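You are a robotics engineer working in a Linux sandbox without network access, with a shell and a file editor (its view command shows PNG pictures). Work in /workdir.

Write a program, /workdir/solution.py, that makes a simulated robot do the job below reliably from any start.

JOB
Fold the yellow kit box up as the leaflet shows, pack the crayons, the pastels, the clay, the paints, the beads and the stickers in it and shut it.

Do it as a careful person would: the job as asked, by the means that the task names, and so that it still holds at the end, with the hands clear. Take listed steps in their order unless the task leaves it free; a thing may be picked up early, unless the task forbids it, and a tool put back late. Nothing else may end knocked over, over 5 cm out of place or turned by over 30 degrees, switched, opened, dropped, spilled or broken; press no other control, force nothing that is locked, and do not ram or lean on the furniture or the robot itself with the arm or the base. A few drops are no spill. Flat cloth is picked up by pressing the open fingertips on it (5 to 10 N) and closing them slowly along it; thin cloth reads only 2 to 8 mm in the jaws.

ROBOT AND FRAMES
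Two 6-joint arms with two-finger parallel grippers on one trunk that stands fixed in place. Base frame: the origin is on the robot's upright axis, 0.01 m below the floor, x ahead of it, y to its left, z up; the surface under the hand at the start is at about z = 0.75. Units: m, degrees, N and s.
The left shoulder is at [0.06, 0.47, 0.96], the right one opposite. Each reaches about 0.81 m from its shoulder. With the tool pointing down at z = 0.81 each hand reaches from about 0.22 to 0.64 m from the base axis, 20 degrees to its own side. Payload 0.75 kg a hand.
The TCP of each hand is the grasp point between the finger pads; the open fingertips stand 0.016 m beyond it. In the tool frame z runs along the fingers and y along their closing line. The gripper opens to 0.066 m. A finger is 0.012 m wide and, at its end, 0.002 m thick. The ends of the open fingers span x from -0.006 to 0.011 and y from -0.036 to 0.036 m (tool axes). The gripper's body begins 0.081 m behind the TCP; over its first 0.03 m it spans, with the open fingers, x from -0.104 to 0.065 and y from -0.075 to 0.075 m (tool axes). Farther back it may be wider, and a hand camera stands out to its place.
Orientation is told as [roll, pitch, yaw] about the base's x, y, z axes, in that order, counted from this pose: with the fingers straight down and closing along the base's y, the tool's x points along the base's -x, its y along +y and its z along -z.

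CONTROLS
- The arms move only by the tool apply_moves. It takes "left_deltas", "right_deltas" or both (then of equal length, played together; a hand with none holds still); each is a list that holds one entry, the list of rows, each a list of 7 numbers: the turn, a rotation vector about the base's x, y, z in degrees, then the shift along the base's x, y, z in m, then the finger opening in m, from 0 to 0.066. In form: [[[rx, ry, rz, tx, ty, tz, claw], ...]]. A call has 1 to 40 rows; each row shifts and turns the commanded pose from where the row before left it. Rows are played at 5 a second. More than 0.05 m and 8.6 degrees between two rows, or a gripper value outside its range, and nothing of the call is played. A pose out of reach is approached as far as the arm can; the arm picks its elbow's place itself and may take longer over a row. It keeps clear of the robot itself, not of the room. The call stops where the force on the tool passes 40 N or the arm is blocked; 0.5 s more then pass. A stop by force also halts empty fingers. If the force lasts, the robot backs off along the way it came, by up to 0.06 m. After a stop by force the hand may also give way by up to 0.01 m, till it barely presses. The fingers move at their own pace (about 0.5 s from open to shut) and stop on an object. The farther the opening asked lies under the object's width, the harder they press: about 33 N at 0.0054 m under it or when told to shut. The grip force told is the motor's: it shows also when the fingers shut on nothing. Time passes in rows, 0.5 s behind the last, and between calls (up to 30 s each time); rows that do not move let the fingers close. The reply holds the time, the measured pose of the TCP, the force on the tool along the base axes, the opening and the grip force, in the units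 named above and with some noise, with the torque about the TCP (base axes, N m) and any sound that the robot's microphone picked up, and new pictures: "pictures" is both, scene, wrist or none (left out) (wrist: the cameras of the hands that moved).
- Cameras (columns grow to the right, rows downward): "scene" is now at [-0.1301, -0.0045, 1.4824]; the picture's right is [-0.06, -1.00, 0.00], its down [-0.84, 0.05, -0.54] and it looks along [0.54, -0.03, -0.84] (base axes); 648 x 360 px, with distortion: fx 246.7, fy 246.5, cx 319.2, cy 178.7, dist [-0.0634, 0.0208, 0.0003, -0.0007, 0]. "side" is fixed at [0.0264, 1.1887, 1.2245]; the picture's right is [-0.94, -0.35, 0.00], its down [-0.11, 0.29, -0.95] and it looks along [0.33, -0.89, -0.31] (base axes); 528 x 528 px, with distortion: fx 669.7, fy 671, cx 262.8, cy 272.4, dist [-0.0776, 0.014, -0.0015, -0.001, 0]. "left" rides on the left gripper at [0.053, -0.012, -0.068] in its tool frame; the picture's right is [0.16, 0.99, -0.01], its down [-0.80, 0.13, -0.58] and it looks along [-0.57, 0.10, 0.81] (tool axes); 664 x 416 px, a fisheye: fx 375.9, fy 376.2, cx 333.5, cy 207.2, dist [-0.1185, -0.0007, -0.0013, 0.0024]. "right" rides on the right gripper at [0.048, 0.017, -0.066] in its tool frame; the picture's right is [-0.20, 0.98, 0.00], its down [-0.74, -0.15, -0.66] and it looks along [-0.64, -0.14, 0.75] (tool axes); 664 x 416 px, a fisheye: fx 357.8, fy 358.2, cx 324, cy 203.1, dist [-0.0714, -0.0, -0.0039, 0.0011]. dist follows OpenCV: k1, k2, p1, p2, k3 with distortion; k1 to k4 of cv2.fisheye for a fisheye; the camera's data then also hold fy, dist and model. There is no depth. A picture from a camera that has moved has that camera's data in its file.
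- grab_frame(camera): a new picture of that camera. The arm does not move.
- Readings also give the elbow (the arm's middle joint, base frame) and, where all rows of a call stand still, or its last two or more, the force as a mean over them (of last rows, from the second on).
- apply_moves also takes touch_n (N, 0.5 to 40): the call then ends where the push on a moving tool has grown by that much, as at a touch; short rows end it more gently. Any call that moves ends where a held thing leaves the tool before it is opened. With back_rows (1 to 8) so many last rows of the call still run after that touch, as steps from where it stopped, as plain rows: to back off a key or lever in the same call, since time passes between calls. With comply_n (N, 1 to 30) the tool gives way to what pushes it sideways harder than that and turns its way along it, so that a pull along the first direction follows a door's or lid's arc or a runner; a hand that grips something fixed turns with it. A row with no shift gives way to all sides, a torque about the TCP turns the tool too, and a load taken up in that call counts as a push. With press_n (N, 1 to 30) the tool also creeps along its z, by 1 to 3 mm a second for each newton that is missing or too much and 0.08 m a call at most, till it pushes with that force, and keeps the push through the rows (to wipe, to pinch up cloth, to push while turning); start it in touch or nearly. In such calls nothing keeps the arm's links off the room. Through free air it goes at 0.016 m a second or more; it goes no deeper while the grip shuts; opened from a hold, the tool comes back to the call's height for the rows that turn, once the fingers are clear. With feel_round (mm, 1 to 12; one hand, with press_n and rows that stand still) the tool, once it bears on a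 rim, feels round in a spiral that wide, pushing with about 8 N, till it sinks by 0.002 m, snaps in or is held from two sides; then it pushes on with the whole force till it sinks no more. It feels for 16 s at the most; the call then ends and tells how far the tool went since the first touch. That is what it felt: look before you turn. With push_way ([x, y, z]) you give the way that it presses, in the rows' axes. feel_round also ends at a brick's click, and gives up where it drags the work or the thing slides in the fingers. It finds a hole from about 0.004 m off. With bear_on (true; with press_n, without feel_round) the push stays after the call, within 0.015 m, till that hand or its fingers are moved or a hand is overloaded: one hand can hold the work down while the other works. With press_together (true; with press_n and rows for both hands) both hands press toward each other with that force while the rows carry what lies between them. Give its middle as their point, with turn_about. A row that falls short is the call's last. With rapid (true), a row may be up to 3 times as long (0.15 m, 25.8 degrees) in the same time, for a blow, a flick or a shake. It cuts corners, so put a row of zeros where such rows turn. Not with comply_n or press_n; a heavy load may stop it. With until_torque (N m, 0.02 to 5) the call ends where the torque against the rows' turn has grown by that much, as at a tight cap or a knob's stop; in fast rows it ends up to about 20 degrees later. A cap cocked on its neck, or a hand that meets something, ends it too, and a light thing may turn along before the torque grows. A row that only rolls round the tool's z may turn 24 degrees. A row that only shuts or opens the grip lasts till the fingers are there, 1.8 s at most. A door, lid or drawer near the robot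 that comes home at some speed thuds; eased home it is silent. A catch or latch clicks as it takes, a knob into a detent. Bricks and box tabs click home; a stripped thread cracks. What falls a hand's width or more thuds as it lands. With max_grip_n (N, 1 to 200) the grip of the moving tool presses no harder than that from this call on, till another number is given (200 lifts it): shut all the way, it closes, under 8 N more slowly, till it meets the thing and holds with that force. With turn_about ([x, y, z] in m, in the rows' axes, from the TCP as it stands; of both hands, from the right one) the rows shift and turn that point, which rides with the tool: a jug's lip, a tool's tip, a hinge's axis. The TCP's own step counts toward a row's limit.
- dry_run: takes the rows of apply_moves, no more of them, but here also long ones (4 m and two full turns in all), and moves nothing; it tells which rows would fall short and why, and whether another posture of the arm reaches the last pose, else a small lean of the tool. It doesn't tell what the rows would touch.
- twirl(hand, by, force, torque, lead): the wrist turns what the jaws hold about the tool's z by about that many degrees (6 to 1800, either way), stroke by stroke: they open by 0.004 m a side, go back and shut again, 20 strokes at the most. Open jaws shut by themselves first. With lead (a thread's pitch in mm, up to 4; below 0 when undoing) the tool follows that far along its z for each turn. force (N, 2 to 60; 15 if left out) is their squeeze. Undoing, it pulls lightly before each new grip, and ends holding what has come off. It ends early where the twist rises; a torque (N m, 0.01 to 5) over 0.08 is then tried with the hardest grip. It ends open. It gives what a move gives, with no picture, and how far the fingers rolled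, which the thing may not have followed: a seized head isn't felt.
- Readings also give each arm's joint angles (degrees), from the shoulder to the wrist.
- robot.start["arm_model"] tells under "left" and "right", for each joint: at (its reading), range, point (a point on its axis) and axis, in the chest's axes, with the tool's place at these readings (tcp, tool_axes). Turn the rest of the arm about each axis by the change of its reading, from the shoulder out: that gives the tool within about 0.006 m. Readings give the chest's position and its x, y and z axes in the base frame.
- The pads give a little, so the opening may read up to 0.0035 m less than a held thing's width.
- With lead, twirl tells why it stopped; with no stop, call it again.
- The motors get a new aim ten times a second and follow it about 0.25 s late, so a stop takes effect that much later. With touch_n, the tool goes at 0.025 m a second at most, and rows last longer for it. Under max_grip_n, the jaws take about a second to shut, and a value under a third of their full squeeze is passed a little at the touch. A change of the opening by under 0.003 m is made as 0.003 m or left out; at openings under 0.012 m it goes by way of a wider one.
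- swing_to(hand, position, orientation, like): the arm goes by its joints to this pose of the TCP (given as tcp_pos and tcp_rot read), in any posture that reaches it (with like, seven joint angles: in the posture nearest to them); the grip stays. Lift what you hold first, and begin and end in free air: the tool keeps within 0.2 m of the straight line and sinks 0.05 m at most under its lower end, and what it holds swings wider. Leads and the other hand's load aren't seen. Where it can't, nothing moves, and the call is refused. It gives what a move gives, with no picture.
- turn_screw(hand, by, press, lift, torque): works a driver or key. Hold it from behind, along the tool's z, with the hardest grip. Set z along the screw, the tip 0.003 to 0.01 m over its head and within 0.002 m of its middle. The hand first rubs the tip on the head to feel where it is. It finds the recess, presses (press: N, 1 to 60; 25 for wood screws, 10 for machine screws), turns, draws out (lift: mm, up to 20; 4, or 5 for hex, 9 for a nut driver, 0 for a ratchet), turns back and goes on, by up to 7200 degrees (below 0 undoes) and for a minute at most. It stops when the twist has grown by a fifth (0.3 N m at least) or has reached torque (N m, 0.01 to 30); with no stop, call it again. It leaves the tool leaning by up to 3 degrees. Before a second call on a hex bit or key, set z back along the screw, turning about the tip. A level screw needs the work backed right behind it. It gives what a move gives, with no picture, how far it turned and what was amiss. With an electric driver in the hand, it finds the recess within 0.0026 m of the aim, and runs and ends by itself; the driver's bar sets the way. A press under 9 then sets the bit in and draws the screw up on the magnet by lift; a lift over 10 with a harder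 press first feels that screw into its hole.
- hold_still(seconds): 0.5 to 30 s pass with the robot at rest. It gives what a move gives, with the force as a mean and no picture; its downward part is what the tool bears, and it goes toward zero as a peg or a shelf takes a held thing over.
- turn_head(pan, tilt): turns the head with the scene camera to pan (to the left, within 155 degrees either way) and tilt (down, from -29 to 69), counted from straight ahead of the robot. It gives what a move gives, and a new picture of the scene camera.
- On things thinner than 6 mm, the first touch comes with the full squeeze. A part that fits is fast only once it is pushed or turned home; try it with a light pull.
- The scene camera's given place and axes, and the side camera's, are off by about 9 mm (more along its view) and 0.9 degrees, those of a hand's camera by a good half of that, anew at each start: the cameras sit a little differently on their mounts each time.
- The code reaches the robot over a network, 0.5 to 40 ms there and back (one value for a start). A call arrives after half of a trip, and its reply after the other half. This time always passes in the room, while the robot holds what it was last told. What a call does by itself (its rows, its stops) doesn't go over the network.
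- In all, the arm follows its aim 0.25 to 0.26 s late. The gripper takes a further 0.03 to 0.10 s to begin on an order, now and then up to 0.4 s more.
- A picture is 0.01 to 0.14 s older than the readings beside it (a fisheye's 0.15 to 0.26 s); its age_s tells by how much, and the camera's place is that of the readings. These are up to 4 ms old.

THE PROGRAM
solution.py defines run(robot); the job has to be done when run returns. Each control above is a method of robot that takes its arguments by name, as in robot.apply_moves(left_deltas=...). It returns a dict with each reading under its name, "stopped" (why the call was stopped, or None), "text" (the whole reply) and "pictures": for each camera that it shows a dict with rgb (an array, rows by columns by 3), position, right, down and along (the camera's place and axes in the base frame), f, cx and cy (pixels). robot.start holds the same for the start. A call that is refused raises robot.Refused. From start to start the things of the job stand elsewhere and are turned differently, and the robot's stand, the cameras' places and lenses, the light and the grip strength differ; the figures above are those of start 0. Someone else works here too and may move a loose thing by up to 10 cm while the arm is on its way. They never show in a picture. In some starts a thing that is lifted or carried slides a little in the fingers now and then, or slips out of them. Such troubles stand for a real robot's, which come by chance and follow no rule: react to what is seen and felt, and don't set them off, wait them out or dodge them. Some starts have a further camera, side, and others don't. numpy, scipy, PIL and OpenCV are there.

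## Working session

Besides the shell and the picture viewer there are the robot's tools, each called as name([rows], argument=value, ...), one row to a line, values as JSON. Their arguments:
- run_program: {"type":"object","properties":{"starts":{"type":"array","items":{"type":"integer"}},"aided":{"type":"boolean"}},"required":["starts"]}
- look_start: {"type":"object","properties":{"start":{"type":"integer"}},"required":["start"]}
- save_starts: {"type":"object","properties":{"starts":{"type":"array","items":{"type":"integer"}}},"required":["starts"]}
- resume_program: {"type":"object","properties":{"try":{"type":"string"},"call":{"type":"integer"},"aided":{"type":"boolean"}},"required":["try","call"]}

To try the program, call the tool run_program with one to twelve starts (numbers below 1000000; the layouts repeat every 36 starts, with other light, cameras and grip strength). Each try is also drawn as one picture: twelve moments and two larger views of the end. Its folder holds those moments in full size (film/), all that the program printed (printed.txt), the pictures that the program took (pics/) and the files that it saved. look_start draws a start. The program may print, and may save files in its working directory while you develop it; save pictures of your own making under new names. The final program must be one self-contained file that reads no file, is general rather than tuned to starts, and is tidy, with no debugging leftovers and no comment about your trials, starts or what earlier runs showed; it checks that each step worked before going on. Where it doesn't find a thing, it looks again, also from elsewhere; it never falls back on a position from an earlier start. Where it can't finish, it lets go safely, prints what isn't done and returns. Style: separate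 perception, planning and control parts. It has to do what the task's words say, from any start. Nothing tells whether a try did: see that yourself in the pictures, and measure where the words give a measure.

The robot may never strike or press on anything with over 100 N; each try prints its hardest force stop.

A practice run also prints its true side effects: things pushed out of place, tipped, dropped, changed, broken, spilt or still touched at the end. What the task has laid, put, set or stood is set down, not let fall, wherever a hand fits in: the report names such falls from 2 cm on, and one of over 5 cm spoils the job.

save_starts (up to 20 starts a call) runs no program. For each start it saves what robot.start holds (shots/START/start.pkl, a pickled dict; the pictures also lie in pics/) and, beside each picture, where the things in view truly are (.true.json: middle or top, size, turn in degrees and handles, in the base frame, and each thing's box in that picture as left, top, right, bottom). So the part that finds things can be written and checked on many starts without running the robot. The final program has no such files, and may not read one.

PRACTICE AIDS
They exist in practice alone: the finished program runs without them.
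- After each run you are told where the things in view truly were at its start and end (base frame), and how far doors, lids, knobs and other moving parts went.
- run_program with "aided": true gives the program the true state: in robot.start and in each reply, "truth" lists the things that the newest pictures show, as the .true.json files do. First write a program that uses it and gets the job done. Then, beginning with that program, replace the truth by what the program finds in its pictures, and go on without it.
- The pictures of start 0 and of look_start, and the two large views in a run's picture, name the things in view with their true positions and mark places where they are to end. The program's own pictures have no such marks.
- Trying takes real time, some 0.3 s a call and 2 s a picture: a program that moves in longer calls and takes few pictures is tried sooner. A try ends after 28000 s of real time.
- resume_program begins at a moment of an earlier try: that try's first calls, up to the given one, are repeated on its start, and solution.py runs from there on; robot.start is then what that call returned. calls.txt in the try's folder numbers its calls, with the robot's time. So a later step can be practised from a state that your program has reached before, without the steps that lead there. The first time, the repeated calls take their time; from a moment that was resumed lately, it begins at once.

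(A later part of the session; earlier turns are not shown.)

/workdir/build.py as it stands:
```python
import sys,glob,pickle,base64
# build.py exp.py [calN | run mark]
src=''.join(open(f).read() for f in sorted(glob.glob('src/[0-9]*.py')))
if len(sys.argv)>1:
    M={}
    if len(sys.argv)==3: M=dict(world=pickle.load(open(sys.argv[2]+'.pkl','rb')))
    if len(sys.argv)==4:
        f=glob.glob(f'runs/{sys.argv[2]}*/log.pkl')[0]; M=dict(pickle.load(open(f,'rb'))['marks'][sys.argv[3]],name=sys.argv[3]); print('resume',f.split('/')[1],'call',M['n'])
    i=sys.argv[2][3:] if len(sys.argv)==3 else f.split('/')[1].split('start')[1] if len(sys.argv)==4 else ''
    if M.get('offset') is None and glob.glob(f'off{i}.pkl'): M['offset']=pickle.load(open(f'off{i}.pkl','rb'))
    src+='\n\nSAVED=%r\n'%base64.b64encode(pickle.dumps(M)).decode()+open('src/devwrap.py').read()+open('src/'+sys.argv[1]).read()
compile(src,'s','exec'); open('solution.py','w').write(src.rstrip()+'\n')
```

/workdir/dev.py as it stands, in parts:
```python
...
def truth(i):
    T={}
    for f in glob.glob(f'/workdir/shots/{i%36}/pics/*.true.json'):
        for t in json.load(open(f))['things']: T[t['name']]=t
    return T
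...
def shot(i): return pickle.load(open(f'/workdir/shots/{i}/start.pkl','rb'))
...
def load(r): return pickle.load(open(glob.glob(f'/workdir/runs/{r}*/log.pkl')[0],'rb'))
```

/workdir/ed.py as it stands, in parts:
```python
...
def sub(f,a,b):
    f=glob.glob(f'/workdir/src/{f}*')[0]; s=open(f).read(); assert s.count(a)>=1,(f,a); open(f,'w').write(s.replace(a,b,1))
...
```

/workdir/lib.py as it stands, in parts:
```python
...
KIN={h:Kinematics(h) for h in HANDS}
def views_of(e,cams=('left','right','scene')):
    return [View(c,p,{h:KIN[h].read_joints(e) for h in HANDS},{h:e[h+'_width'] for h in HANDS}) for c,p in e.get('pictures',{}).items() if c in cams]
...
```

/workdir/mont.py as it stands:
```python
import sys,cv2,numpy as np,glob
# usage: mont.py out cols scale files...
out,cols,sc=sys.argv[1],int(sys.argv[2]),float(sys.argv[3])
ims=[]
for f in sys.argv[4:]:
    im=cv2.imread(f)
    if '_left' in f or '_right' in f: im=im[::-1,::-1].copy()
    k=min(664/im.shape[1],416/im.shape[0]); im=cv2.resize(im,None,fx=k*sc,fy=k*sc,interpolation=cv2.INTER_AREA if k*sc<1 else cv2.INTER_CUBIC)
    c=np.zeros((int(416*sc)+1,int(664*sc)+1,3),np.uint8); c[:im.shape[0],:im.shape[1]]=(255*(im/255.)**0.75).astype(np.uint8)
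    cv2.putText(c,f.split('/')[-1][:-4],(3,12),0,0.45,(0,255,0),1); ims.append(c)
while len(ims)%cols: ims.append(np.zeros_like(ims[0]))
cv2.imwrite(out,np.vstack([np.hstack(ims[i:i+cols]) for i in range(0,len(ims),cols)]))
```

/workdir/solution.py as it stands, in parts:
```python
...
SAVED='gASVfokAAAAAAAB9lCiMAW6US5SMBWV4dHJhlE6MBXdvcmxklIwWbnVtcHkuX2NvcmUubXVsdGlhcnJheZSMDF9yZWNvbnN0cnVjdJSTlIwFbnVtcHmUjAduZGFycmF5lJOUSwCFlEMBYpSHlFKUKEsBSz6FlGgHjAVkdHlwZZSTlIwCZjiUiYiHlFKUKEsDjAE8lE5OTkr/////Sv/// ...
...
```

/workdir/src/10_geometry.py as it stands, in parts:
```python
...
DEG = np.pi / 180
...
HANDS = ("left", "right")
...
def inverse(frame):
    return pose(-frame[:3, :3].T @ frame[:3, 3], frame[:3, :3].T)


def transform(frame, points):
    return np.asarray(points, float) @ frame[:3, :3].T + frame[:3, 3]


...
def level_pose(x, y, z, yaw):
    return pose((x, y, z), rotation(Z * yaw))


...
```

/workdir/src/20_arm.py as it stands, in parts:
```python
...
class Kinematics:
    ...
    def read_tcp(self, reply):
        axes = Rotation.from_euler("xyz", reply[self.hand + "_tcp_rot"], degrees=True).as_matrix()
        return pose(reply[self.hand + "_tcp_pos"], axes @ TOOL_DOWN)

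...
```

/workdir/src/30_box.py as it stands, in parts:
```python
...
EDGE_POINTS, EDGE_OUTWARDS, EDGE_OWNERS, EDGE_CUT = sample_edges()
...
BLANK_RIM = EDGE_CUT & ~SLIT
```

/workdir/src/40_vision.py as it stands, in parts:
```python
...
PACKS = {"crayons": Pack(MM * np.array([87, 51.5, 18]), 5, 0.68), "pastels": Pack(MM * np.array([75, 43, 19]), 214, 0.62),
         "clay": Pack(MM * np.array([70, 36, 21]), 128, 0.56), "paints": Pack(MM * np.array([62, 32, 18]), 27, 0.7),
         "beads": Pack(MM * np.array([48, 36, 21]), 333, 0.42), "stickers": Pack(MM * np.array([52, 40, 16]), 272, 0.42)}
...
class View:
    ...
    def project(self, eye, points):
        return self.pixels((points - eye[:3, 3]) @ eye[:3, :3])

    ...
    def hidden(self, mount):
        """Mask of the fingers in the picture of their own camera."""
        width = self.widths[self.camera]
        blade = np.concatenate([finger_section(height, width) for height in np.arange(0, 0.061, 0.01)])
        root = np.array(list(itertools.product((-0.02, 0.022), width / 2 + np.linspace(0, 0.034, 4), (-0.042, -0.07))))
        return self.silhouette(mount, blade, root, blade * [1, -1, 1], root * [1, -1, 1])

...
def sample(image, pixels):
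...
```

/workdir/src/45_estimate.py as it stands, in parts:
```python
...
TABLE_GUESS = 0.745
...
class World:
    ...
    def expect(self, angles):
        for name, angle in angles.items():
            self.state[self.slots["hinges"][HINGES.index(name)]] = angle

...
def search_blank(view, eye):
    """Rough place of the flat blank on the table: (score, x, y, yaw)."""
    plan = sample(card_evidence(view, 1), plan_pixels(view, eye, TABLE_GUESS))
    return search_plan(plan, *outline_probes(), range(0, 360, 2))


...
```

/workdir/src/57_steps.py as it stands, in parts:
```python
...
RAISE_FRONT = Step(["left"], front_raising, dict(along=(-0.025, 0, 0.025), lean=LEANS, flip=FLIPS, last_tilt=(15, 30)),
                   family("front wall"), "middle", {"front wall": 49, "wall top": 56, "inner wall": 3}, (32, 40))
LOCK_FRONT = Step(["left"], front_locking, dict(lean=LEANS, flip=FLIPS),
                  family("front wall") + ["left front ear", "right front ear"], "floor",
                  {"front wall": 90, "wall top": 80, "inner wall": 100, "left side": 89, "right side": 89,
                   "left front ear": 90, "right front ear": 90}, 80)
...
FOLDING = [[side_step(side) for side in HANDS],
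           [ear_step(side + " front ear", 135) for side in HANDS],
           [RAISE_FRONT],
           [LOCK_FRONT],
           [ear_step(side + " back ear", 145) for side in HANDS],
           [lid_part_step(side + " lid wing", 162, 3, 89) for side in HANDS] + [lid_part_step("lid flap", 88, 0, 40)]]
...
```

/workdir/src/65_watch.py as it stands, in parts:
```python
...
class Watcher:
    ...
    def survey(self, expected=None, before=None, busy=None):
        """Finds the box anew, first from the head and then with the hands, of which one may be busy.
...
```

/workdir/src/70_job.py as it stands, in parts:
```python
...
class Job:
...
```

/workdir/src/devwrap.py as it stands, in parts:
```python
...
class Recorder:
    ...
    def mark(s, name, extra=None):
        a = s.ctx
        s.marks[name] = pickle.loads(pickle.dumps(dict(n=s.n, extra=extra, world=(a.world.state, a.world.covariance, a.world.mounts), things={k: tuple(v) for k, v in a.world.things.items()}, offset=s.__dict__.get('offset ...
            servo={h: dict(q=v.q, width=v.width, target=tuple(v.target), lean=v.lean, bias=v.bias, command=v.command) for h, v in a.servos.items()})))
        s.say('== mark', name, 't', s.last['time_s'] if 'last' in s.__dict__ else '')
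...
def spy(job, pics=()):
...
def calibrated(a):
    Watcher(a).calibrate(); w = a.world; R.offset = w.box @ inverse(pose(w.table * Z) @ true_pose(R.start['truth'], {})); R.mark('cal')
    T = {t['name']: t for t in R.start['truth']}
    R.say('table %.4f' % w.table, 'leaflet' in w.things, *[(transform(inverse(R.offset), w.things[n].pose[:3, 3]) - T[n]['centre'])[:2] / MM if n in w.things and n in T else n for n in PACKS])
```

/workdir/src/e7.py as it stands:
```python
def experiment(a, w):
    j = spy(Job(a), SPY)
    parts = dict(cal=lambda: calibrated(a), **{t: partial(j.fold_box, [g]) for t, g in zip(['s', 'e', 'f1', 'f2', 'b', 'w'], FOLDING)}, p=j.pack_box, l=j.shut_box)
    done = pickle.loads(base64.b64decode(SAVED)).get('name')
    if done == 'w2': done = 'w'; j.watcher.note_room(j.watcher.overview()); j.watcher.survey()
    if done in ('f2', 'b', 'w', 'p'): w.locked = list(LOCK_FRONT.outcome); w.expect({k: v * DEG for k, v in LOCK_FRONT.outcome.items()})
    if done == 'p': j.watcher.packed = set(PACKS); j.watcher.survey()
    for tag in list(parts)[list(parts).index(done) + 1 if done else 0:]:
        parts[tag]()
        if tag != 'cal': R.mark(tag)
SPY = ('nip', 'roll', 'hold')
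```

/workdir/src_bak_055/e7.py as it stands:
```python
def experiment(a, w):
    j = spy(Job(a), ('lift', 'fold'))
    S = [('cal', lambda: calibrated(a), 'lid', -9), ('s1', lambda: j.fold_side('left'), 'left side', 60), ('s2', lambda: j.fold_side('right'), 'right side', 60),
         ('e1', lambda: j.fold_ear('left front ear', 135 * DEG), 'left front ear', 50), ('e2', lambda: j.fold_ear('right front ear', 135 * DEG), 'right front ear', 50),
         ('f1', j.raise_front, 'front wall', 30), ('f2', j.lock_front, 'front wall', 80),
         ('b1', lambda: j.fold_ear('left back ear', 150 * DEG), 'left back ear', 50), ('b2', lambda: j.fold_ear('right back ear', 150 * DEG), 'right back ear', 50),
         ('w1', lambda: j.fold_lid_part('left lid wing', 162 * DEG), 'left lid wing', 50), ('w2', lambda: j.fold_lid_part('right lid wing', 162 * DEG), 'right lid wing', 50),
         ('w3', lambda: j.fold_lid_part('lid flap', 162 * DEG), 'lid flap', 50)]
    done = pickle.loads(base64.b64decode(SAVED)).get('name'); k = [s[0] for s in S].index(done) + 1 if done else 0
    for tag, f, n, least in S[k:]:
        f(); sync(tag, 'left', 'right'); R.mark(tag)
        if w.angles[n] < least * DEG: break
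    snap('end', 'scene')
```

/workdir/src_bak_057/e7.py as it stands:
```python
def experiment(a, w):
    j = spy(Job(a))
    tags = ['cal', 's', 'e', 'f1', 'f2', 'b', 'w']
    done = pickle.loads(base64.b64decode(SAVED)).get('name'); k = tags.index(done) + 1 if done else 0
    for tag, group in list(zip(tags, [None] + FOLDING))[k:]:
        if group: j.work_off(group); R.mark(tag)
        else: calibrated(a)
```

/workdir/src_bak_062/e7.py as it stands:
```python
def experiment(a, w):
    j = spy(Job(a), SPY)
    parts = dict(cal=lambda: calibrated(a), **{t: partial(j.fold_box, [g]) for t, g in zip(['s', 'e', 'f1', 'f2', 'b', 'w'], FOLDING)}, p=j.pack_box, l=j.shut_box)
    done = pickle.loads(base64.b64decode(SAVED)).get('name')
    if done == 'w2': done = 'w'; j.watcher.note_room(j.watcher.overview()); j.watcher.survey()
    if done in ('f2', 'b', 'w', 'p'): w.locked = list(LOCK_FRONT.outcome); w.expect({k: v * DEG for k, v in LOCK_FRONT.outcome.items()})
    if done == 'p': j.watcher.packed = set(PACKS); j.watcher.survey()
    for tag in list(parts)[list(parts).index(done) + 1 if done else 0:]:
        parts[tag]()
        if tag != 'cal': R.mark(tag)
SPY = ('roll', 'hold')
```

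```bash
cd /workdir && python3 build.py e7.py 062_start57 e && (time python3 mock.py 57) 2>&1 | tail -8
```

```text
resume 062_start57 call 148
[616] pack paints True True
[627] pack paints True True
[627] Traceback run:2373 experiment:2432 pack_box:2284 pack:2270 Failure('the paints cannot be brought into the box')
 time 1004 calls 406 pics 73

real	0m40.068s
user	0m39.676s
sys	0m0.313s
```

```bash
cd /workdir && cat mock.py && tail -32 /tmp/mock/say.txt | cut -c1-160; grep -n "front_" /tmp/mock/say.txt
```

```text
# python3 mock.py [start] : dry-runs solution.py on an ideal robot (no contacts), prints say.txt tail
import os; os.environ['OMP_NUM_THREADS']='1'
import sys,pickle,json,numpy as np
from dev import shot,truth
G={'MOCK':1}; exec(compile(open('solution.py').read(),'solution.py','exec'),G); globals().update({k:v for k,v in G.items() if not k.startswith('__')})
i=int(sys.argv[1]) if len(sys.argv)>1 else 0
class Mock:
    class Refused(Exception): pass
    def __init__(s,i):
        s.start=shot(i); s.start['truth']=list(truth(i).values()); s.k={h:Kinematics(h) for h in HANDS}; s.t=0; s.pics=0; s.calls=0
        s.q={h:s.k[h].read_joints(s.start) for h in HANDS}; s.cmd={h:Servo(s.k[h],s.start).command for h in HANDS}; s.w={h:OPEN for h in HANDS}
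        M=pickle.loads(G['base64'].b64decode(G['SAVED'])) if 'SAVED' in G else {}
        for h,d in M.get('servo',{}).items(): s.q[h]=d['q']; s.cmd[h]=d['command']; s.w[h]=d['width']
    def reply(s):
        r=dict(s.start,pictures={},stopped=None,text='time',time_s=s.t); s.calls+=1
        for h in HANDS:
            T=s.k[h].forward(s.q[h]); m=s.k[h].mirror
            r[h+'_tcp_pos']=T[:3,3]; r[h+'_tcp_rot']=Rotation.from_matrix(T[:3,:3]@TOOL_DOWN).as_euler('xyz',degrees=True)
            r[h+'_joint angles']=np.insert(s.q[h]*[m,1,1,m,1,m]/DEG,2,0); r[h+'_width']=s.w[h]; r[h+'_mean force']=np.zeros(3)
        return r
    def apply_moves(s,**kw):
        for h in HANDS:
            if h+'_deltas' not in kw: continue
            rows=np.array(kw[h+'_deltas'][0]); assert len(rows)<=40
            for d in rows:
                assert 0<=d[6]<=.066
                s.cmd[h]=pose(s.cmd[h][:3,3]+d[3:6],rotation(d[:3]*DEG)@s.cmd[h][:3,:3]); s.w[h]=d[6]
                qc=s.k[h].solve(s.cmd[h],s.q[h]); q=qc
                for _ in range(4): q=qc+SAG_PER_LOAD*s.k[h].gravity_load(q)
                s.q[h]=q
        s.t+=len(rows)*.2+.5
        return s.reply()
    def hold_still(s,seconds): s.t+=seconds; return s.reply()
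    def turn_head(s,**kw): return dict(s.reply(),pictures={'scene':s.start['pictures']['scene']})
    def grab_frame(s,camera): s.pics+=1; return dict(stopped=None,text='taken',truth=s.start['truth'],pictures={camera:s.start['pictures'][camera]})
G['World'].refine=lambda s,views,*a,**k:[999]*len(views); G['align_to_blank']=lambda v,e:e
G['locate_box']=lambda *a,**k:[999]
G['Arms'].land=lambda s,goals:goals and s.move({h:[g] for h,g in goals.items()},rest=6)
G['find_pack_near']=lambda v,w,n,near=None:near; G['Job'].is_holding=lambda s,p:True
G['find_packs']=lambda v,w,names:{n:Solid(level_pose(*t['centre'][:2],w.table+PACKS[n].size[2]/2,(t.get('turn',t.get('yaw'))+90*(t['size'][1]>t['size'][0]))*DEG),PACKS[n].size) for n,t in truth(i).items() if n in names}
_n=G['Arms'].note
def note(s,r): s.clicks+=1; return _n(s,r)
G['Arms'].note=note; G['OVERSHOOT']=1
m=Mock(i); os.makedirs('/tmp/mock',exist_ok=True); os.chdir('/tmp/mock'); G['run'](m)
t=open('say.txt').read(); print('ERROR '+t[-400:] if 'Traceback' in t or 'Error' in t or 'Failure' in t else 'ok','time %.0f calls %d pics %d'%(m.t,m.calls,m.pics))
[338] hop -0.7 z -5.2
[339] wedge 29.3 z 11.0
[343] hop -0.6 z -5.0
[344] wedge 29.4 z 11.2
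[355] agreeing [999]
[355] seen rlw=97
[355] == mark w t 438.3999999999993
[355] plan dragging l 0.05 ['right side', 0, 0, -1]
[370] agreeing [999]
[370] seen
[381] pack crayons True True
[381] plan handling l 0.09 [0, 24, 1]
[409] pack crayons True True
[409] plan handling l 0.08 [-12, 0, 1]
[437] pack crayons True True
[449] pack pastels True True
[449] plan handling l 0.10 [12, 0, -1]
[477] pack pastels True True
[488] pack clay True True
[488] plan handling l 0.07 [0, 0, -1]
[517] pack clay True True
[528] pack paints True True
[539] pack paints True True
[550] pack paints True True
[561] pack paints True True
[572] pack paints True True
[583] pack paints True True
[594] pack paints True True
[605] pack paints True True
[616] pack paints True True
[627] pack paints True True
[627] Traceback run:2373 experiment:2432 pack_box:2284 pack:2270 Failure('the paints cannot be brought into the box')
1:[150] plan front_rai l 1.40 [0, 0, 1, 15] r 0.61 [0.0, 0.04, 38, 25, 180]
12:[180] plan front_loc l 0.06 [0, 1] r 0.35 [0.04, 0.06, 28, 50, 0]
```

```bash
cd /workdir && cat > src/e7.py <<'EOF'
def experiment(a, w):
    j = spy(Job(a), SPY)
    parts = dict(cal=lambda: calibrated(a), **{t: partial(j.fold_box, [g]) for t, g in zip(['s', 'e', 'f1', 'f2', 'b', 'w'], FOLDING)}, p=j.pack_box, l=j.shut_box)
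    done = pickle.loads(base64.b64decode(SAVED)).get('name')
    if done in ('f2', 'b', 'w', 'p'): w.locked = list(LOCK_FRONT.outcome); w.expect({k: v * DEG for k, v in LOCK_FRONT.outcome.items()})
    if done == 'p': j.watcher.packed = set(PACKS); j.watcher.survey()
    for tag in list(parts)[list(parts).index(done) + 1 if done else 0:]:
        parts[tag]()
        if tag != 'cal': R.mark(tag)
        if tag == UNTIL: break
SPY = ('lift', 'nip', 'fold', 'roll')
UNTIL = 'f2'
EOF
python3 build.py e7.py 062_start57 e; ls runs | tail -7
```

```text
resume 062_start57 call 148
061_start5
062_start2
062_start22
062_start32
062_start41
062_start47
062_start57
```

resume_program(try="062_start57", call=148, aided=true)

```text
start 57: the program ran to its end; ended at 454 s after 60 calls; force stops 0; side effects: none; picture: runs/064_start57/film.png
truly, at the start (base frame, m): yellow kit box middle [0.438, 0.023, 0.746], turned 147.0 degrees; crayons middle [0.661, 0.37, 0.753], turned -95.0 degrees; yellow kit box inside top [0.437, 0.022, 0.748], turned 147.0 degrees; pastels middle [0.543, 0.339, 0.755], turned 110.0 degrees; clay middle [0.432, 0.442, 0.756], turned 105.0 degrees; paints middle [0.347, -0.339, 0.754], turned -168.0 degrees; beads middle [0.415, -0.434, 0.756], turned 115.0 degrees; stickers middle [0.539, -0.346, 0.753], turned -148.0 degrees; yellow kit box left lid wing middle [0.406, -0.232, 0.746], turned to 0.0 degrees (shut 90.0, open 0.0); yellow kit box lid middle [0.314, -0.168, 0.746], turned to 0.0 degrees (shut 90.0, open 0.0); yellow kit box left back ear middle [0.477, -0.14, 0.746], turned to 0.0 degrees (shut 90.0, open 0.0); yellow kit box back wall middle [0.375, -0.075, 0.746], turned to -0.0 degrees (shut 90.0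, open 0.0); yellow kit box lid flap middle [0.256, -0.258, 0.746], turned to 0.0 degrees (shut 90.0, open 0.0); yellow kit box right lid wing middle [0.218, -0.111, 0.746], turned to 0.0 degrees (shut 90.0, open 0.0); yellow kit box right back ear middle [0.273, -0.008, 0.746], turned to 0.0 degrees (shut 90.0, open 0.0); yellow kit box left side middle [0.54, -0.043, 0.746], turned to 0.0 degrees (shut 90.0, open 0.0)
truly, at the end (base frame, m): yellow kit box middle [0.414, 0.064, 0.746], turned 165.0 degrees; crayons middle [0.661, 0.37, 0.753], turned -95.0 degrees; yellow kit box inside top [0.413, 0.063, 0.748], turned 165.0 degrees; pastels middle [0.543, 0.339, 0.755], turned 110.0 degrees; clay middle [0.432, 0.442, 0.756], turned 105.0 degrees; paints middle [0.347, -0.339, 0.754], turned -168.0 degrees; beads middle [0.415, -0.434, 0.756], turned 115.0 degrees; stickers middle [0.539, -0.346, 0.753], turned -148.0 degrees; yellow kit box wall top middle [0.437, 0.15, 0.797], turned to 81.1 degrees (shut 90.0, open 0.0); yellow kit box right front ear middle [0.372, 0.167, 0.772], turned to 89.6 degrees (shut 90.0, open 0.0); yellow kit box inner wall middle [0.436, 0.146, 0.773], turned to 98.0 degrees (shut 90.0, open 0.0); yellow kit box front wall middle [0.438, 0.153, 0.772], turned to 89.5 degrees (shut 90.0, open 0.0); yellow kit box left back ear middle [0.483, -0.074, 0.771], turned to -12.1 degrees (shut 90.0, open 0.0); yellow kit box right side middle [0.32, 0.09, 0.772], turned to 89.3 degrees (shut 90.0, open 0.0); yellow kit box back wall middle [0.383, -0.048, 0.746], turned to 0.0 degrees (shut 90.0, open 0.0); yellow kit box left front ear middle [0.502, 0.132, 0.772], turned to 89.6 degrees (shut 90.0, open 0.0)
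truly, parts that move: yellow kit box left lid wing turns from 90 (shut) to 0 (open) degrees: 0 at the start, 0 to 0.1 on the way, 0.1 at the end; yellow kit box lid turns from 90 (shut) to 0 (open) degrees: 0 at the start, 0 to 0.1 on the way, -0 at the end; yellow kit box left back ear turns from 90 (shut) to 0 (open) degrees: 0 at the start, -27.9 to 0 on the way, -12.1 at the end; yellow kit box back wall turns from 90 (shut) to 0 (open) degrees: -0 at the start, -0.1 to 0.1 on the way, 0 at the end; yellow kit box lid flap turns from 90 (shut) to 0 (open) degrees: 0 at the start, 0 to 0 on the way, 0 at the end; yellow kit box right lid wing turns from 90 (shut) to 0 (open) degrees: 0 at the start, 0 to 0 on the way, -0 at the end; yellow kit box right back ear turns from 90 (shut) to 0 (open) degrees: 0 at the start, -29.7 to 0 on the way, -13.1 at the end; yellow kit box left side turns from 90 (shut) to 0 (open) degrees: 0 at the start, 0 to 146.8 on the way, 78.6 at the end
```

```bash
cd /workdir && ls runs | tail -3 && cut -c1-200 runs/064_start57/say.txt
```

```text
062_start47
062_start57
064_start57
[150] plan front_rai l 1.40 [0, 0, 1, 15] r 0.61 [0.0, 0.04, 38, 25, 180]
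[159] hop -0.4 z 0.4
[160] wedge -1.6 z 0.1
[161] rise 7.8 in -1.2
[165] hop -1.5 z -0.7
[166] wedge -0.1 z 0.5
[167] lift l at [  -0.8 -111.1   87.8] miss [-0.8 -1.2  1.4] push [-1.1  2.1 -1.3] F [ 6 -4  1] w 34
[168] lift TRUE fw=60.8 iw=8.1 lfe=81.9 ls=79.0 rfe=82.6 rs=80.3 wt=9.2
[169] nip l at [  -0.5 -136.8    8.2] miss [-0.5 -2.2 -2.4] push [ 1.3  2.5 -6.9] F [ 9 -9 13] w 22
[170] nip TRUE iw=9.3 lfe=77.4 ls=78.9 rfe=78.8 rs=80.1 wt=93.0
[172] fold l at [  1.3 -50.9  73.2] miss [1.3 1.2 0.1] push [-0.4  1.1 -2.2] F [ 5 -4  3] w 35
[173] fold TRUE fw=64.4 iw=6.1 lfe=93.0 ls=78.5 rfe=91.2 rs=79.5 wt=86.8
[182] agreeing [89, 127]
[182] seen err 0.6 0.5 0.1 fw=35/34 wt=51/53 iw=2/2
[182] == mark f1 t 398.1
[182] plan front_loc l 0.06 [0, 1] r 0.36 [0.04, 0.06, 28, 50, 0]
[193] roll l at [  0.4 -74.5  33.9] miss [0.4 0.6 1.8] push [-1.7  0.8 -5.8] F [-2 -2  5] w 36
[194] roll TRUE fw=89.0 iw=51.4 lfe=91.8 rbe=-13.1 rfe=91.8 rs=87.9 wt=77.2
[197] ! heard: click, click
[208] agreeing [264, 115]
[208] seen err 1.3 1.1 0.0 fw=88/90 wt=77/81 iw=98/98 rs=90/89 rfe=87/90 ls=88/nan lfe=86/90
[208] == mark f2 t 454.1
```

```bash
cd /workdir && cat ed.py lib.py && python3 - <<'EOF'
from ed import *
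sub('57','{"front wall": 49, "wall top": 56, "inner wall": 3}, (32, 40))','{"front wall": 37, "wall top": 54, "inner wall": 3}, (22, 40))')
EOF
python3 mont.py v/m.png 5 0.45 shots/{41,42,43,44,45,46,47,48,49,50,51,52,53,54,55,56,57,58,59,40}/pics/000_scene.png
```

```text
import glob
def sub(f,a,b):
    f=glob.glob(f'/workdir/src/{f}*')[0]; s=open(f).read(); assert s.count(a)>=1,(f,a); open(f,'w').write(s.replace(a,b,1))
def between(f,a,b,new):
    f=glob.glob(f'/workdir/src/{f}*')[0]; s=open(f).read(); i=s.index(a); j=s.index(b,i+1) if b else len(s); open(f,'w').write(s[:i]+new+s[j:])
import os; os.environ['OMP_NUM_THREADS']=os.environ['OPENBLAS_NUM_THREADS']='1'
import glob,pickle,json,sys,time
for f in sorted(glob.glob('/workdir/src/[0-9]*.py')): exec(compile(open(f).read(),f,'exec'))
np.set_printoptions(precision=2,suppress=True,linewidth=200)
from dev import truth,true_box,shot
from plot import plot,grid
KIN={h:Kinematics(h) for h in HANDS}
def views_of(e,cams=('left','right','scene')):
    return [View(c,p,{h:KIN[h].read_joints(e) for h in HANDS},{h:e[h+'_width'] for h in HANDS}) for c,p in e.get('pictures',{}).items() if c in cams]
def logged(run):
    """[(entry, View, World)] for every picture that a run took"""
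    d=sorted(glob.glob(f'/workdir/runs/{run}*'))[0]; P=pickle.load(open(d+'/log.pkl','rb')); L=P['log']; files=[f for f in sorted(glob.glob(d+'/pics/*.png'),key=lambda f:int(os.path.basename(f).split('_')[0])) if '/000_' not in f and 'side' not in f]
    E=[e for e in L[1:] if e['pictures']]; out=[]
    for e,f in zip(E,files[-len(E):]):
        c=[c for c in e['pictures'] if c!='side'][0]; assert c in f; p=dict(e['pictures'][c],rgb=cv2.imread(f)[...,::-1]); w=World(KIN); w.state=e['state'].copy(); w.mounts=e['mounts']
        out.append((e,View(c,p,{h:e['servo'][h]['q'] for h in HANDS},{h:e['servo'][h]['w'] for h in HANDS}),w))
    return out
```

View /workdir/v/m.png

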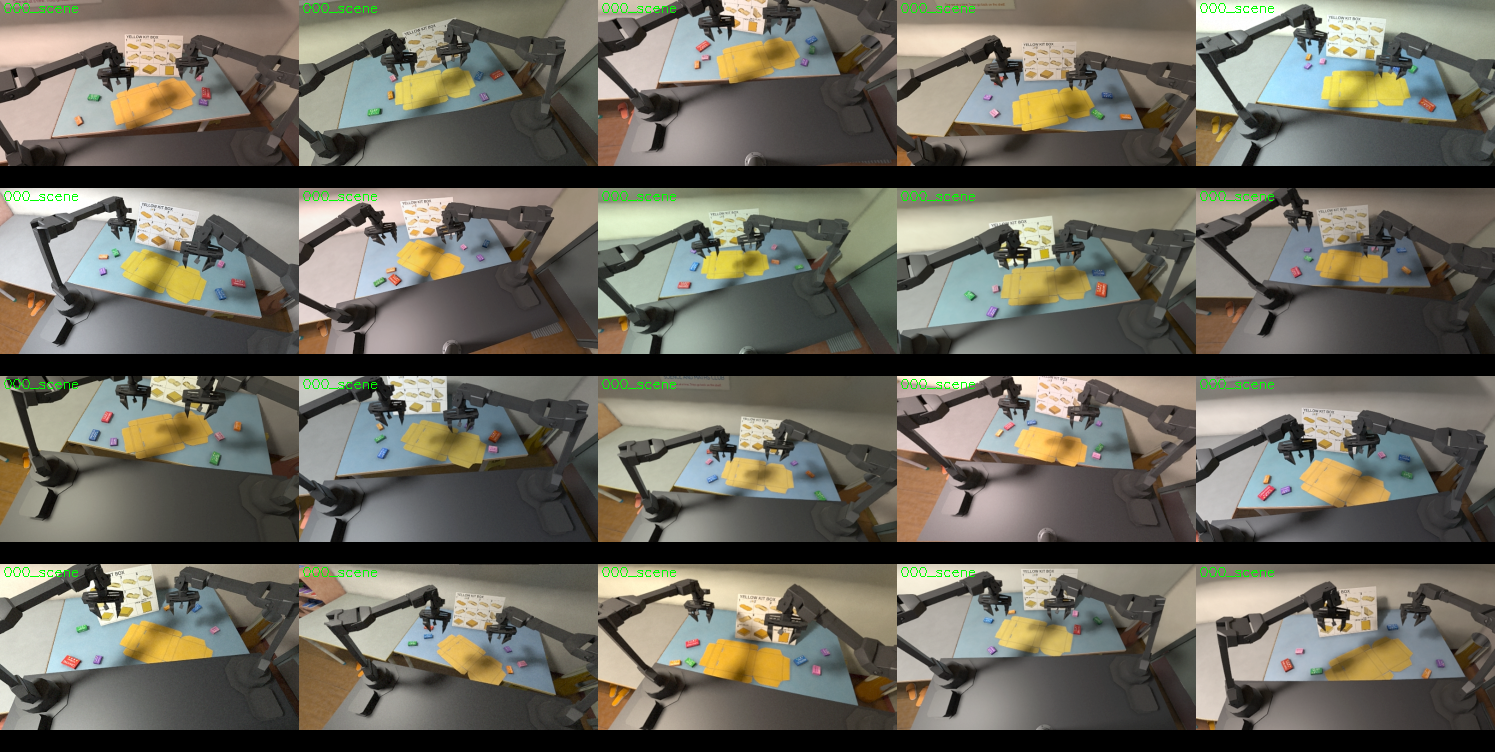

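```bash
cd /workdir && cat dev.py | head -30; grep -n "BASE_PLATE" src/[0-9]*.py | head; cat > col.py <<'EOF'
from lib import *
D={}
for i in range(60):
    try: e=shot(i); T=truth(i)
    except Exception as ex: print(i,'none'); continue
    d={}
    V={v.camera:v for v in views_of(e)}
    s=V['scene']; sc,x,y,yaw=search_blank(s,s.given_pose); B=level_pose(x,y,TABLE_GUESS,yaw); d['score']=sc
    P,O=EDGE_POINTS[BLANK_RIM],EDGE_OUTWARDS[BLANK_RIM]
    def med(v,pts,least=35):
        c=sample(v.rgb,v.project(v.given_pose,pts)); c=c[c.max(1)>least]
        return np.median(np.log(c+1)-np.log(c+1).mean(1,keepdims=True),0) if len(c)>5 else np.full(3,np.nan)
    d['plate']=med(s,np.array([(x,y,.76) for x in np.linspace(0.0,.18,8) for y in np.linspace(-.35,.35,20)]),20)
    for c,v in V.items():
        d[c,'card']=med(v,transform(B,P-.03*O)); d[c,'table']=med(v,transform(B,P+.03*O))
        L=np.log(v.rgb+1); L=L-L.mean(2,keepdims=True); d[c,'all']=np.median(L[v.rgb.max(2)>20],0)
    for n in PACKS:
        if n in T:
            b=json.load(open(f'shots/{i}/pics/000_scene.true.json')); b=b if isinstance(b,list) else b.get('things',b)
            t=[t for t in b if t['name']==n]
            if t:
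                l,tp,r,bt=t[0]['box']; c=s.rgb[int(tp+.3*(bt-tp)):int(bt-.3*(bt-tp))+1,int(l+.3*(r-l)):int(r-.3*(r-l))+1].reshape(-1,3)
                if len(c) and np.ptp(np.median(c,0))>25: L=np.log(c+1); d[n]=np.median(L-L.mean(1,keepdims=True),0)
    D[i]=d
pickle.dump(D,open('col.pkl','wb'))
print('scores',np.sort([d['score'] for d in D.values()])[:8])
keys=['plate']+[(c,k) for c in ('scene','left','right') for k in ('card','table')]+list(PACKS)
for name,ref in dict(none=lambda d:0,plate=lambda d:d['plate'],all=lambda d:d['scene','all'],tc=lambda d:(d['scene','table']+d['scene','card'])/2,table=lambda d:d['scene','table']).items():
    print(name)
    for k in keys:
        A=np.array([d[k]-ref(d) for d in D.values() if k in d]); print('  ',k,np.nanmedian(A,0),'sd',1.48*np.nanmedian(np.abs(A-np.nanmedian(A,0)),0))
    if name=='all': break
EOF
python3 col.py
```

```text
import pickle,json,glob,cv2,numpy as np
from scipy.spatial.transform import Rotation as Rot
np.set_printoptions(precision=4,suppress=True,linewidth=200)
def proj_cam(pic,Q):
    k=pic['dist']
    if pic['model']=='fisheye':
        r=np.hypot(Q[...,0],Q[...,1])+1e-12; t=np.arctan2(r,Q[...,2]); t2=t*t
        s=t*(1+t2*(k[0]+t2*(k[1]+t2*(k[2]+t2*k[3]))))/r; x,y=Q[...,0]*s,Q[...,1]*s
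    else:
        a,b=Q[...,0]/Q[...,2],Q[...,1]/Q[...,2]; r2=a*a+b*b; s=1+r2*(k[0]+r2*(k[1]+r2*k[4]))
        x=a*s+2*k[2]*a*b+k[3]*(r2+2*a*a); y=b*s+k[2]*(r2+2*b*b)+2*k[3]*a*b
    return np.stack([pic['f']*x+pic['cx'],pic['fy']*y+pic['cy']],-1)
def campose(pic):
    T=np.eye(4); u,_,v=np.linalg.svd(np.stack([pic['right'],pic['down'],pic['along']],1)); T[:3,:3]=u@v; T[:3,3]=pic['position']; return T
def proj(pic,P,T=None):
    T=campose(pic) if T is None else T
    return proj_cam(pic,(P-T[:3,3])@T[:3,:3])
def truth(i):
    T={}
    for f in glob.glob(f'/workdir/shots/{i%36}/pics/*.true.json'):
        for t in json.load(open(f))['things']: T[t['name']]=t
    return T
LOC={'right front ear':(.1215,-.1173),'right side':(.1215,0),'right lid wing':(.1115,.2316),'right back ear':(.1214,.1165),'lid':(0,.2283),'back wall':(0,.1166),'front wall':(0,-.1166),'wall top':(0,-.145),'inner wall':(0,-.173),'left front ear':(-.1215,-.1173),'left side':(-.1215,0),'left back ear':(-.1214,.1165),'left lid wing':(-.1115,.2316),'lid flap':(0,.3354)}
def true_box(T):
    if isinstance(T,list): T={t['name']:t for t in T}
    A=[(0,0)];B=[T['yellow kit box']['centre'][:2]]
    for n,l in LOC.items():
        t=T.get('yellow kit box '+n)
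        if t: A.append(l);B.append(t['centre'][:2])
    A=np.array(A);B=np.array(B);a=A-A.mean(0);b=B-B.mean(0)
src/20_arm.py:17:BASE_PLATE = Solid(pose((-0.015, 0, 0.8)), np.array([0.4, 1.2, 0.07]))
src/45_estimate.py:57:                **self.things, "base plate": BASE_PLATE}Traceback (most recent call last):
  File "/workdir/col.py", line 22, in <module>
    l,tp,r,bt=t[0]['box']; c=s.rgb[int(tp+.3*(bt-tp)):int(bt-.3*(bt-tp))+1,int(l+.3*(r-l)):int(r-.3*(r-l))+1].reshape(-1,3)
              ~~~~^^^^^^^
KeyError: 'box'
```

```bash
cd /workdir && python3 -c "
import json; print([t for t in json.load(open('shots/41/pics/000_scene.true.json'))['things'] if t['name']=='clay'])"
```

```text
[{'name': 'clay', 'centre': [0.489, 0.359, 0.748], 'size': [0.076, 0.039, 0.021], 'yaw': -101.0, 'tilt': 0, 'foot_top_z': [0.737, 0.758], 'box': [189, 204, 219, 220]}]
```

```bash
cd /workdir && sed -i "s/t=\[t for t in b if t\['name'\]==n\]/t=[t for t in b if t['name']==n and 'box' in t]/" col.py && python3 col.py
```

```text
scores [0.5494 0.5653 0.5932 0.5937 0.621  0.6329 0.6355 0.6407]
none
   plate [ 0.0182 -0.0034 -0.018 ] sd [0.0471 0.0349 0.0361]
   ('scene', 'card') [ 0.5027  0.2732 -0.7849] sd [0.1161 0.0994 0.1524]
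   ('scene', 'table') [-0.1742  0.0385  0.1274] sd [0.058  0.0356 0.0614]
   ('left', 'card') [ 0.4873  0.2736 -0.7586] sd [0.0934 0.1086 0.1624]
   ('left', 'table') [-0.1563  0.0415  0.1189] sd [0.0714 0.0342 0.0662]
   ('right', 'card') [ 0.4811  0.2751 -0.7465] sd [0.0918 0.0698 0.1592]
   ('right', 'table') [-0.1544  0.042   0.1177] sd [0.0528 0.0365 0.0636]
   crayons [ 0.5732 -0.2299 -0.3337] sd [0.0926 0.0882 0.0971]
   pastels [-0.413   0.0055  0.4105] sd [0.0916 0.0488 0.0591]
   clay [-0.252   0.4018 -0.1429] sd [0.0762 0.0729 0.0777]
   paints [ 0.4955  0.0951 -0.5797] sd [0.1103 0.0619 0.1296]
   beads [ 0.2531 -0.2516 -0.0126] sd [0.0564 0.0515 0.0586]
   stickers [ 0.0428 -0.2681  0.2263] sd [0.0427 0.0457 0.0359]
plate
   plate [0. 0. 0.] sd [0. 0. 0.]
   ('scene', 'card') [ 0.4823  0.269  -0.7443] sd [0.0764 0.0712 0.128 ]
   ('scene', 'table') [-0.1936  0.0415  0.1482] sd [0.0296 0.0342 0.0383]
   ('left', 'card') [ 0.4752  0.2797 -0.7287] sd [0.0741 0.1166 0.1772]
   ('left', 'table') [-0.1783  0.0434  0.1515] sd [0.0648 0.0335 0.0539]
   ('right', 'card') [ 0.4619  0.2679 -0.7306] sd [0.089  0.081  0.1411]
   ('right', 'table') [-0.1717  0.0459  0.1267] sd [0.0546 0.0375 0.062 ]
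   crayons [ 0.5602 -0.2454 -0.3144] sd [0.1004 0.0927 0.1146]
   pastels [-0.432   0.0141  0.4272] sd [0.063  0.0396 0.055 ]
   clay [-0.2618  0.3916 -0.133 ] sd [0.0351 0.0607 0.0649]
   paints [ 0.4725  0.1034 -0.5735] sd [0.0995 0.0542 0.1525]
   beads [ 0.2501 -0.2497  0.0132] sd [0.0663 0.0373 0.047 ]
   stickers [ 0.0227 -0.2616  0.2457] sd [0.0195 0.0411 0.0248]
all
   plate [-0.0208 -0.0162  0.0332] sd [0.0147 0.0068 0.0191]
   ('scene', 'card') [ 0.4692  0.2508 -0.7198] sd [0.0823 0.0797 0.1612]
   ('scene', 'table') [-0.2144  0.0205  0.183 ] sd [0.0406 0.0336 0.0426]
   ('left', 'card') [ 0.4547  0.2563 -0.6823] sd [0.0858 0.1117 0.1765]
   ('left', 'table') [-0.1977  0.0256  0.192 ] sd [0.0719 0.0335 0.0486]
   ('right', 'card') [ 0.4345  0.2552 -0.6901] sd [0.0895 0.0817 0.1545]
   ('right', 'table') [-0.1917  0.0291  0.1567] sd [0.0578 0.0353 0.0745]
   crayons [ 0.5302 -0.2601 -0.2766] sd [0.0957 0.0905 0.1209]
   pastels [-0.4563 -0.0065  0.4595] sd [0.0739 0.0379 0.0576]
   clay [-0.2906  0.376  -0.0937] sd [0.0377 0.0595 0.0474]
   paints [ 0.456   0.0801 -0.5295] sd [0.1102 0.054  0.1767]
   beads [ 0.2212 -0.2735  0.0449] sd [0.0613 0.0345 0.0416]
   stickers [-0.0021 -0.2805  0.2831] sd [0.0193 0.0397 0.0347]
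```

```bash
cd /workdir && cat > col2.py <<'EOF'
from lib import *
D=pickle.load(open('col.pkl','rb')); R=[]
for i,d in D.items():
    e=shot(i)
    for v in views_of(e,HANDS):
        m=inverse(KIN[v.camera].read_tcp(e))@v.given_pose
        c=v.rgb[v.hidden(m)]; b=c.mean(1); c=c[(b<np.percentile(b,60))]
        f=np.log(c.mean(0)); f-=f.mean()
        R.append((f,d[v.camera,'table']-(d['scene','table']-d['plate']),d[v.camera,'card']-(d['scene','card']-d['plate']),np.full(3,c.mean())))
R=np.array(R); sd=lambda A:(np.nanmedian(A,0),1.48*np.nanmedian(np.abs(A-np.nanmedian(A,0)),0))
print('finger',*sd(R[:,0])); print('bytable',*sd(R[:,1])); print('bycard',*sd(R[:,2])); print('f-t',*sd(R[:,0]-R[:,1])); print('f-c',*sd(R[:,0]-R[:,2])); print('t-c',*sd(R[:,1]-R[:,2])); print(sd(R[:,3]))
for i in (41,47,48,51): print(i,*[(k,v) for k,v in D[i].items() if k not in PACKS],sep='\n ')
EOF
python3 col2.py
```

```text
finger [ 0.0796  0.0236 -0.1065] [0.0625 0.0298 0.0574]
bytable [ 0.0373  0.0007 -0.0325] [0.0589 0.0327 0.0518]
bycard [-0.0073 -0.01    0.0203] [0.0799 0.0752 0.1479]
f-t [ 0.0409  0.0255 -0.0735] [0.0386 0.0137 0.0435]
f-c [ 0.0995  0.0344 -0.1214] [0.0877 0.0637 0.145 ]
t-c [ 0.0634  0.0098 -0.073 ] [0.1067 0.068  0.1738]
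(array([20.6299, 20.6299, 20.6299]), array([4.688, 4.688, 4.688]))
41
 ('score', np.float32(0.7908418))
 ('plate', array([ 0.1112, -0.0351, -0.0757], dtype=float32))
 (('scene', 'card'), array([ 0.6283,  0.1883, -0.8156], dtype=float32))
 (('scene', 'table'), array([-0.0496,  0.0312,  0.0177], dtype=float32))
 (('scene', 'all'), array([ 0.1548, -0.0219, -0.1327], dtype=float32))
 (('right', 'card'), array([ 0.4811,  0.2678, -0.7915], dtype=float32))
 (('right', 'table'), array([-0.0616,  0.05  ,  0.0143], dtype=float32))
 (('right', 'all'), array([ 0.1331,  0.0491, -0.1449], dtype=float32))
 (('left', 'card'), array([ 0.5517,  0.2217, -0.7788], dtype=float32))
 (('left', 'table'), array([-0.1517,  0.0552,  0.099 ], dtype=float32))
 (('left', 'all'), array([ 0.0287,  0.0399, -0.0305], dtype=float32))
47
 ('score', np.float32(0.7652597))
 ('plate', array([ 0.0656, -0.0341, -0.0313], dtype=float32))
 (('scene', 'card'), array([ 0.5853,  0.2914, -0.8603], dtype=float32))
 (('scene', 'table'), array([-0.1082,  0.003 ,  0.1065], dtype=float32))
 (('scene', 'all'), array([ 0.0739, -0.0226, -0.0513], dtype=float32))
 (('right', 'card'), array([ 0.4756,  0.3006, -0.7762], dtype=float32))
 (('right', 'table'), array([-0.0684,  0.0256,  0.0449], dtype=float32))
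 (('right', 'all'), array([ 0.1113,  0.031 , -0.1286], dtype=float32))
 (('left', 'card'), array([ 0.5778,  0.3699, -0.944 ], dtype=float32))
 (('left', 'table'), array([-0.0904,  0.013 ,  0.0808], dtype=float32))
 (('left', 'all'), array([ 0.0899,  0.0109, -0.0849], dtype=float32))
48
 ('score', np.float32(0.85320926))
 ('plate', array([-0.058,  0.068, -0.011], dtype=float32))
 (('scene', 'card'), array([ 0.5255,  0.4175, -0.9411], dtype=float32))
 (('scene', 'table'), array([-0.2092,  0.0672,  0.1435], dtype=float32))
 (('scene', 'all'), array([-0.0374,  0.0802, -0.051 ], dtype=float32))
 (('right', 'card'), array([ 0.3848,  0.2928, -0.669 ], dtype=float32))
 (('right', 'table'), array([-0.1787,  0.0473,  0.135 ], dtype=float32))
 (('right', 'all'), array([ 0.0246,  0.084 , -0.1045], dtype=float32))
 (('left', 'card'), array([ 0.5879,  0.4291, -1.0228], dtype=float32))
 (('left', 'table'), array([-0.1286, -0.013 ,  0.1425], dtype=float32))
 (('left', 'all'), array([ 0.0537,  0.0244, -0.0772], dtype=float32))
51
 ('score', np.float32(0.84393555))
 ('plate', array([ 0.053 ,  0.0351, -0.0871], dtype=float32))
 (('scene', 'card'), array([ 0.5833,  0.2883, -0.873 ], dtype=float32))
 (('scene', 'table'), array([-0.148,  0.064,  0.087], dtype=float32))
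 (('scene', 'all'), array([ 0.0572,  0.0443, -0.095 ], dtype=float32))
 (('right', 'card'), array([ 0.6524,  0.3152, -0.9653], dtype=float32))
 (('right', 'table'), array([-0.1688, -0.0053,  0.1761], dtype=float32))
 (('right', 'all'), array([ 0.0804,  0.0021, -0.0648], dtype=float32))
 (('left', 'card'), array([ 0.5286,  0.2155, -0.7451], dtype=float32))
 (('left', 'table'), array([-0.1273,  0.0079,  0.1249], dtype=float32))
 (('left', 'all'), array([ 0.0766,  0.0127, -0.0786], dtype=float32))
```

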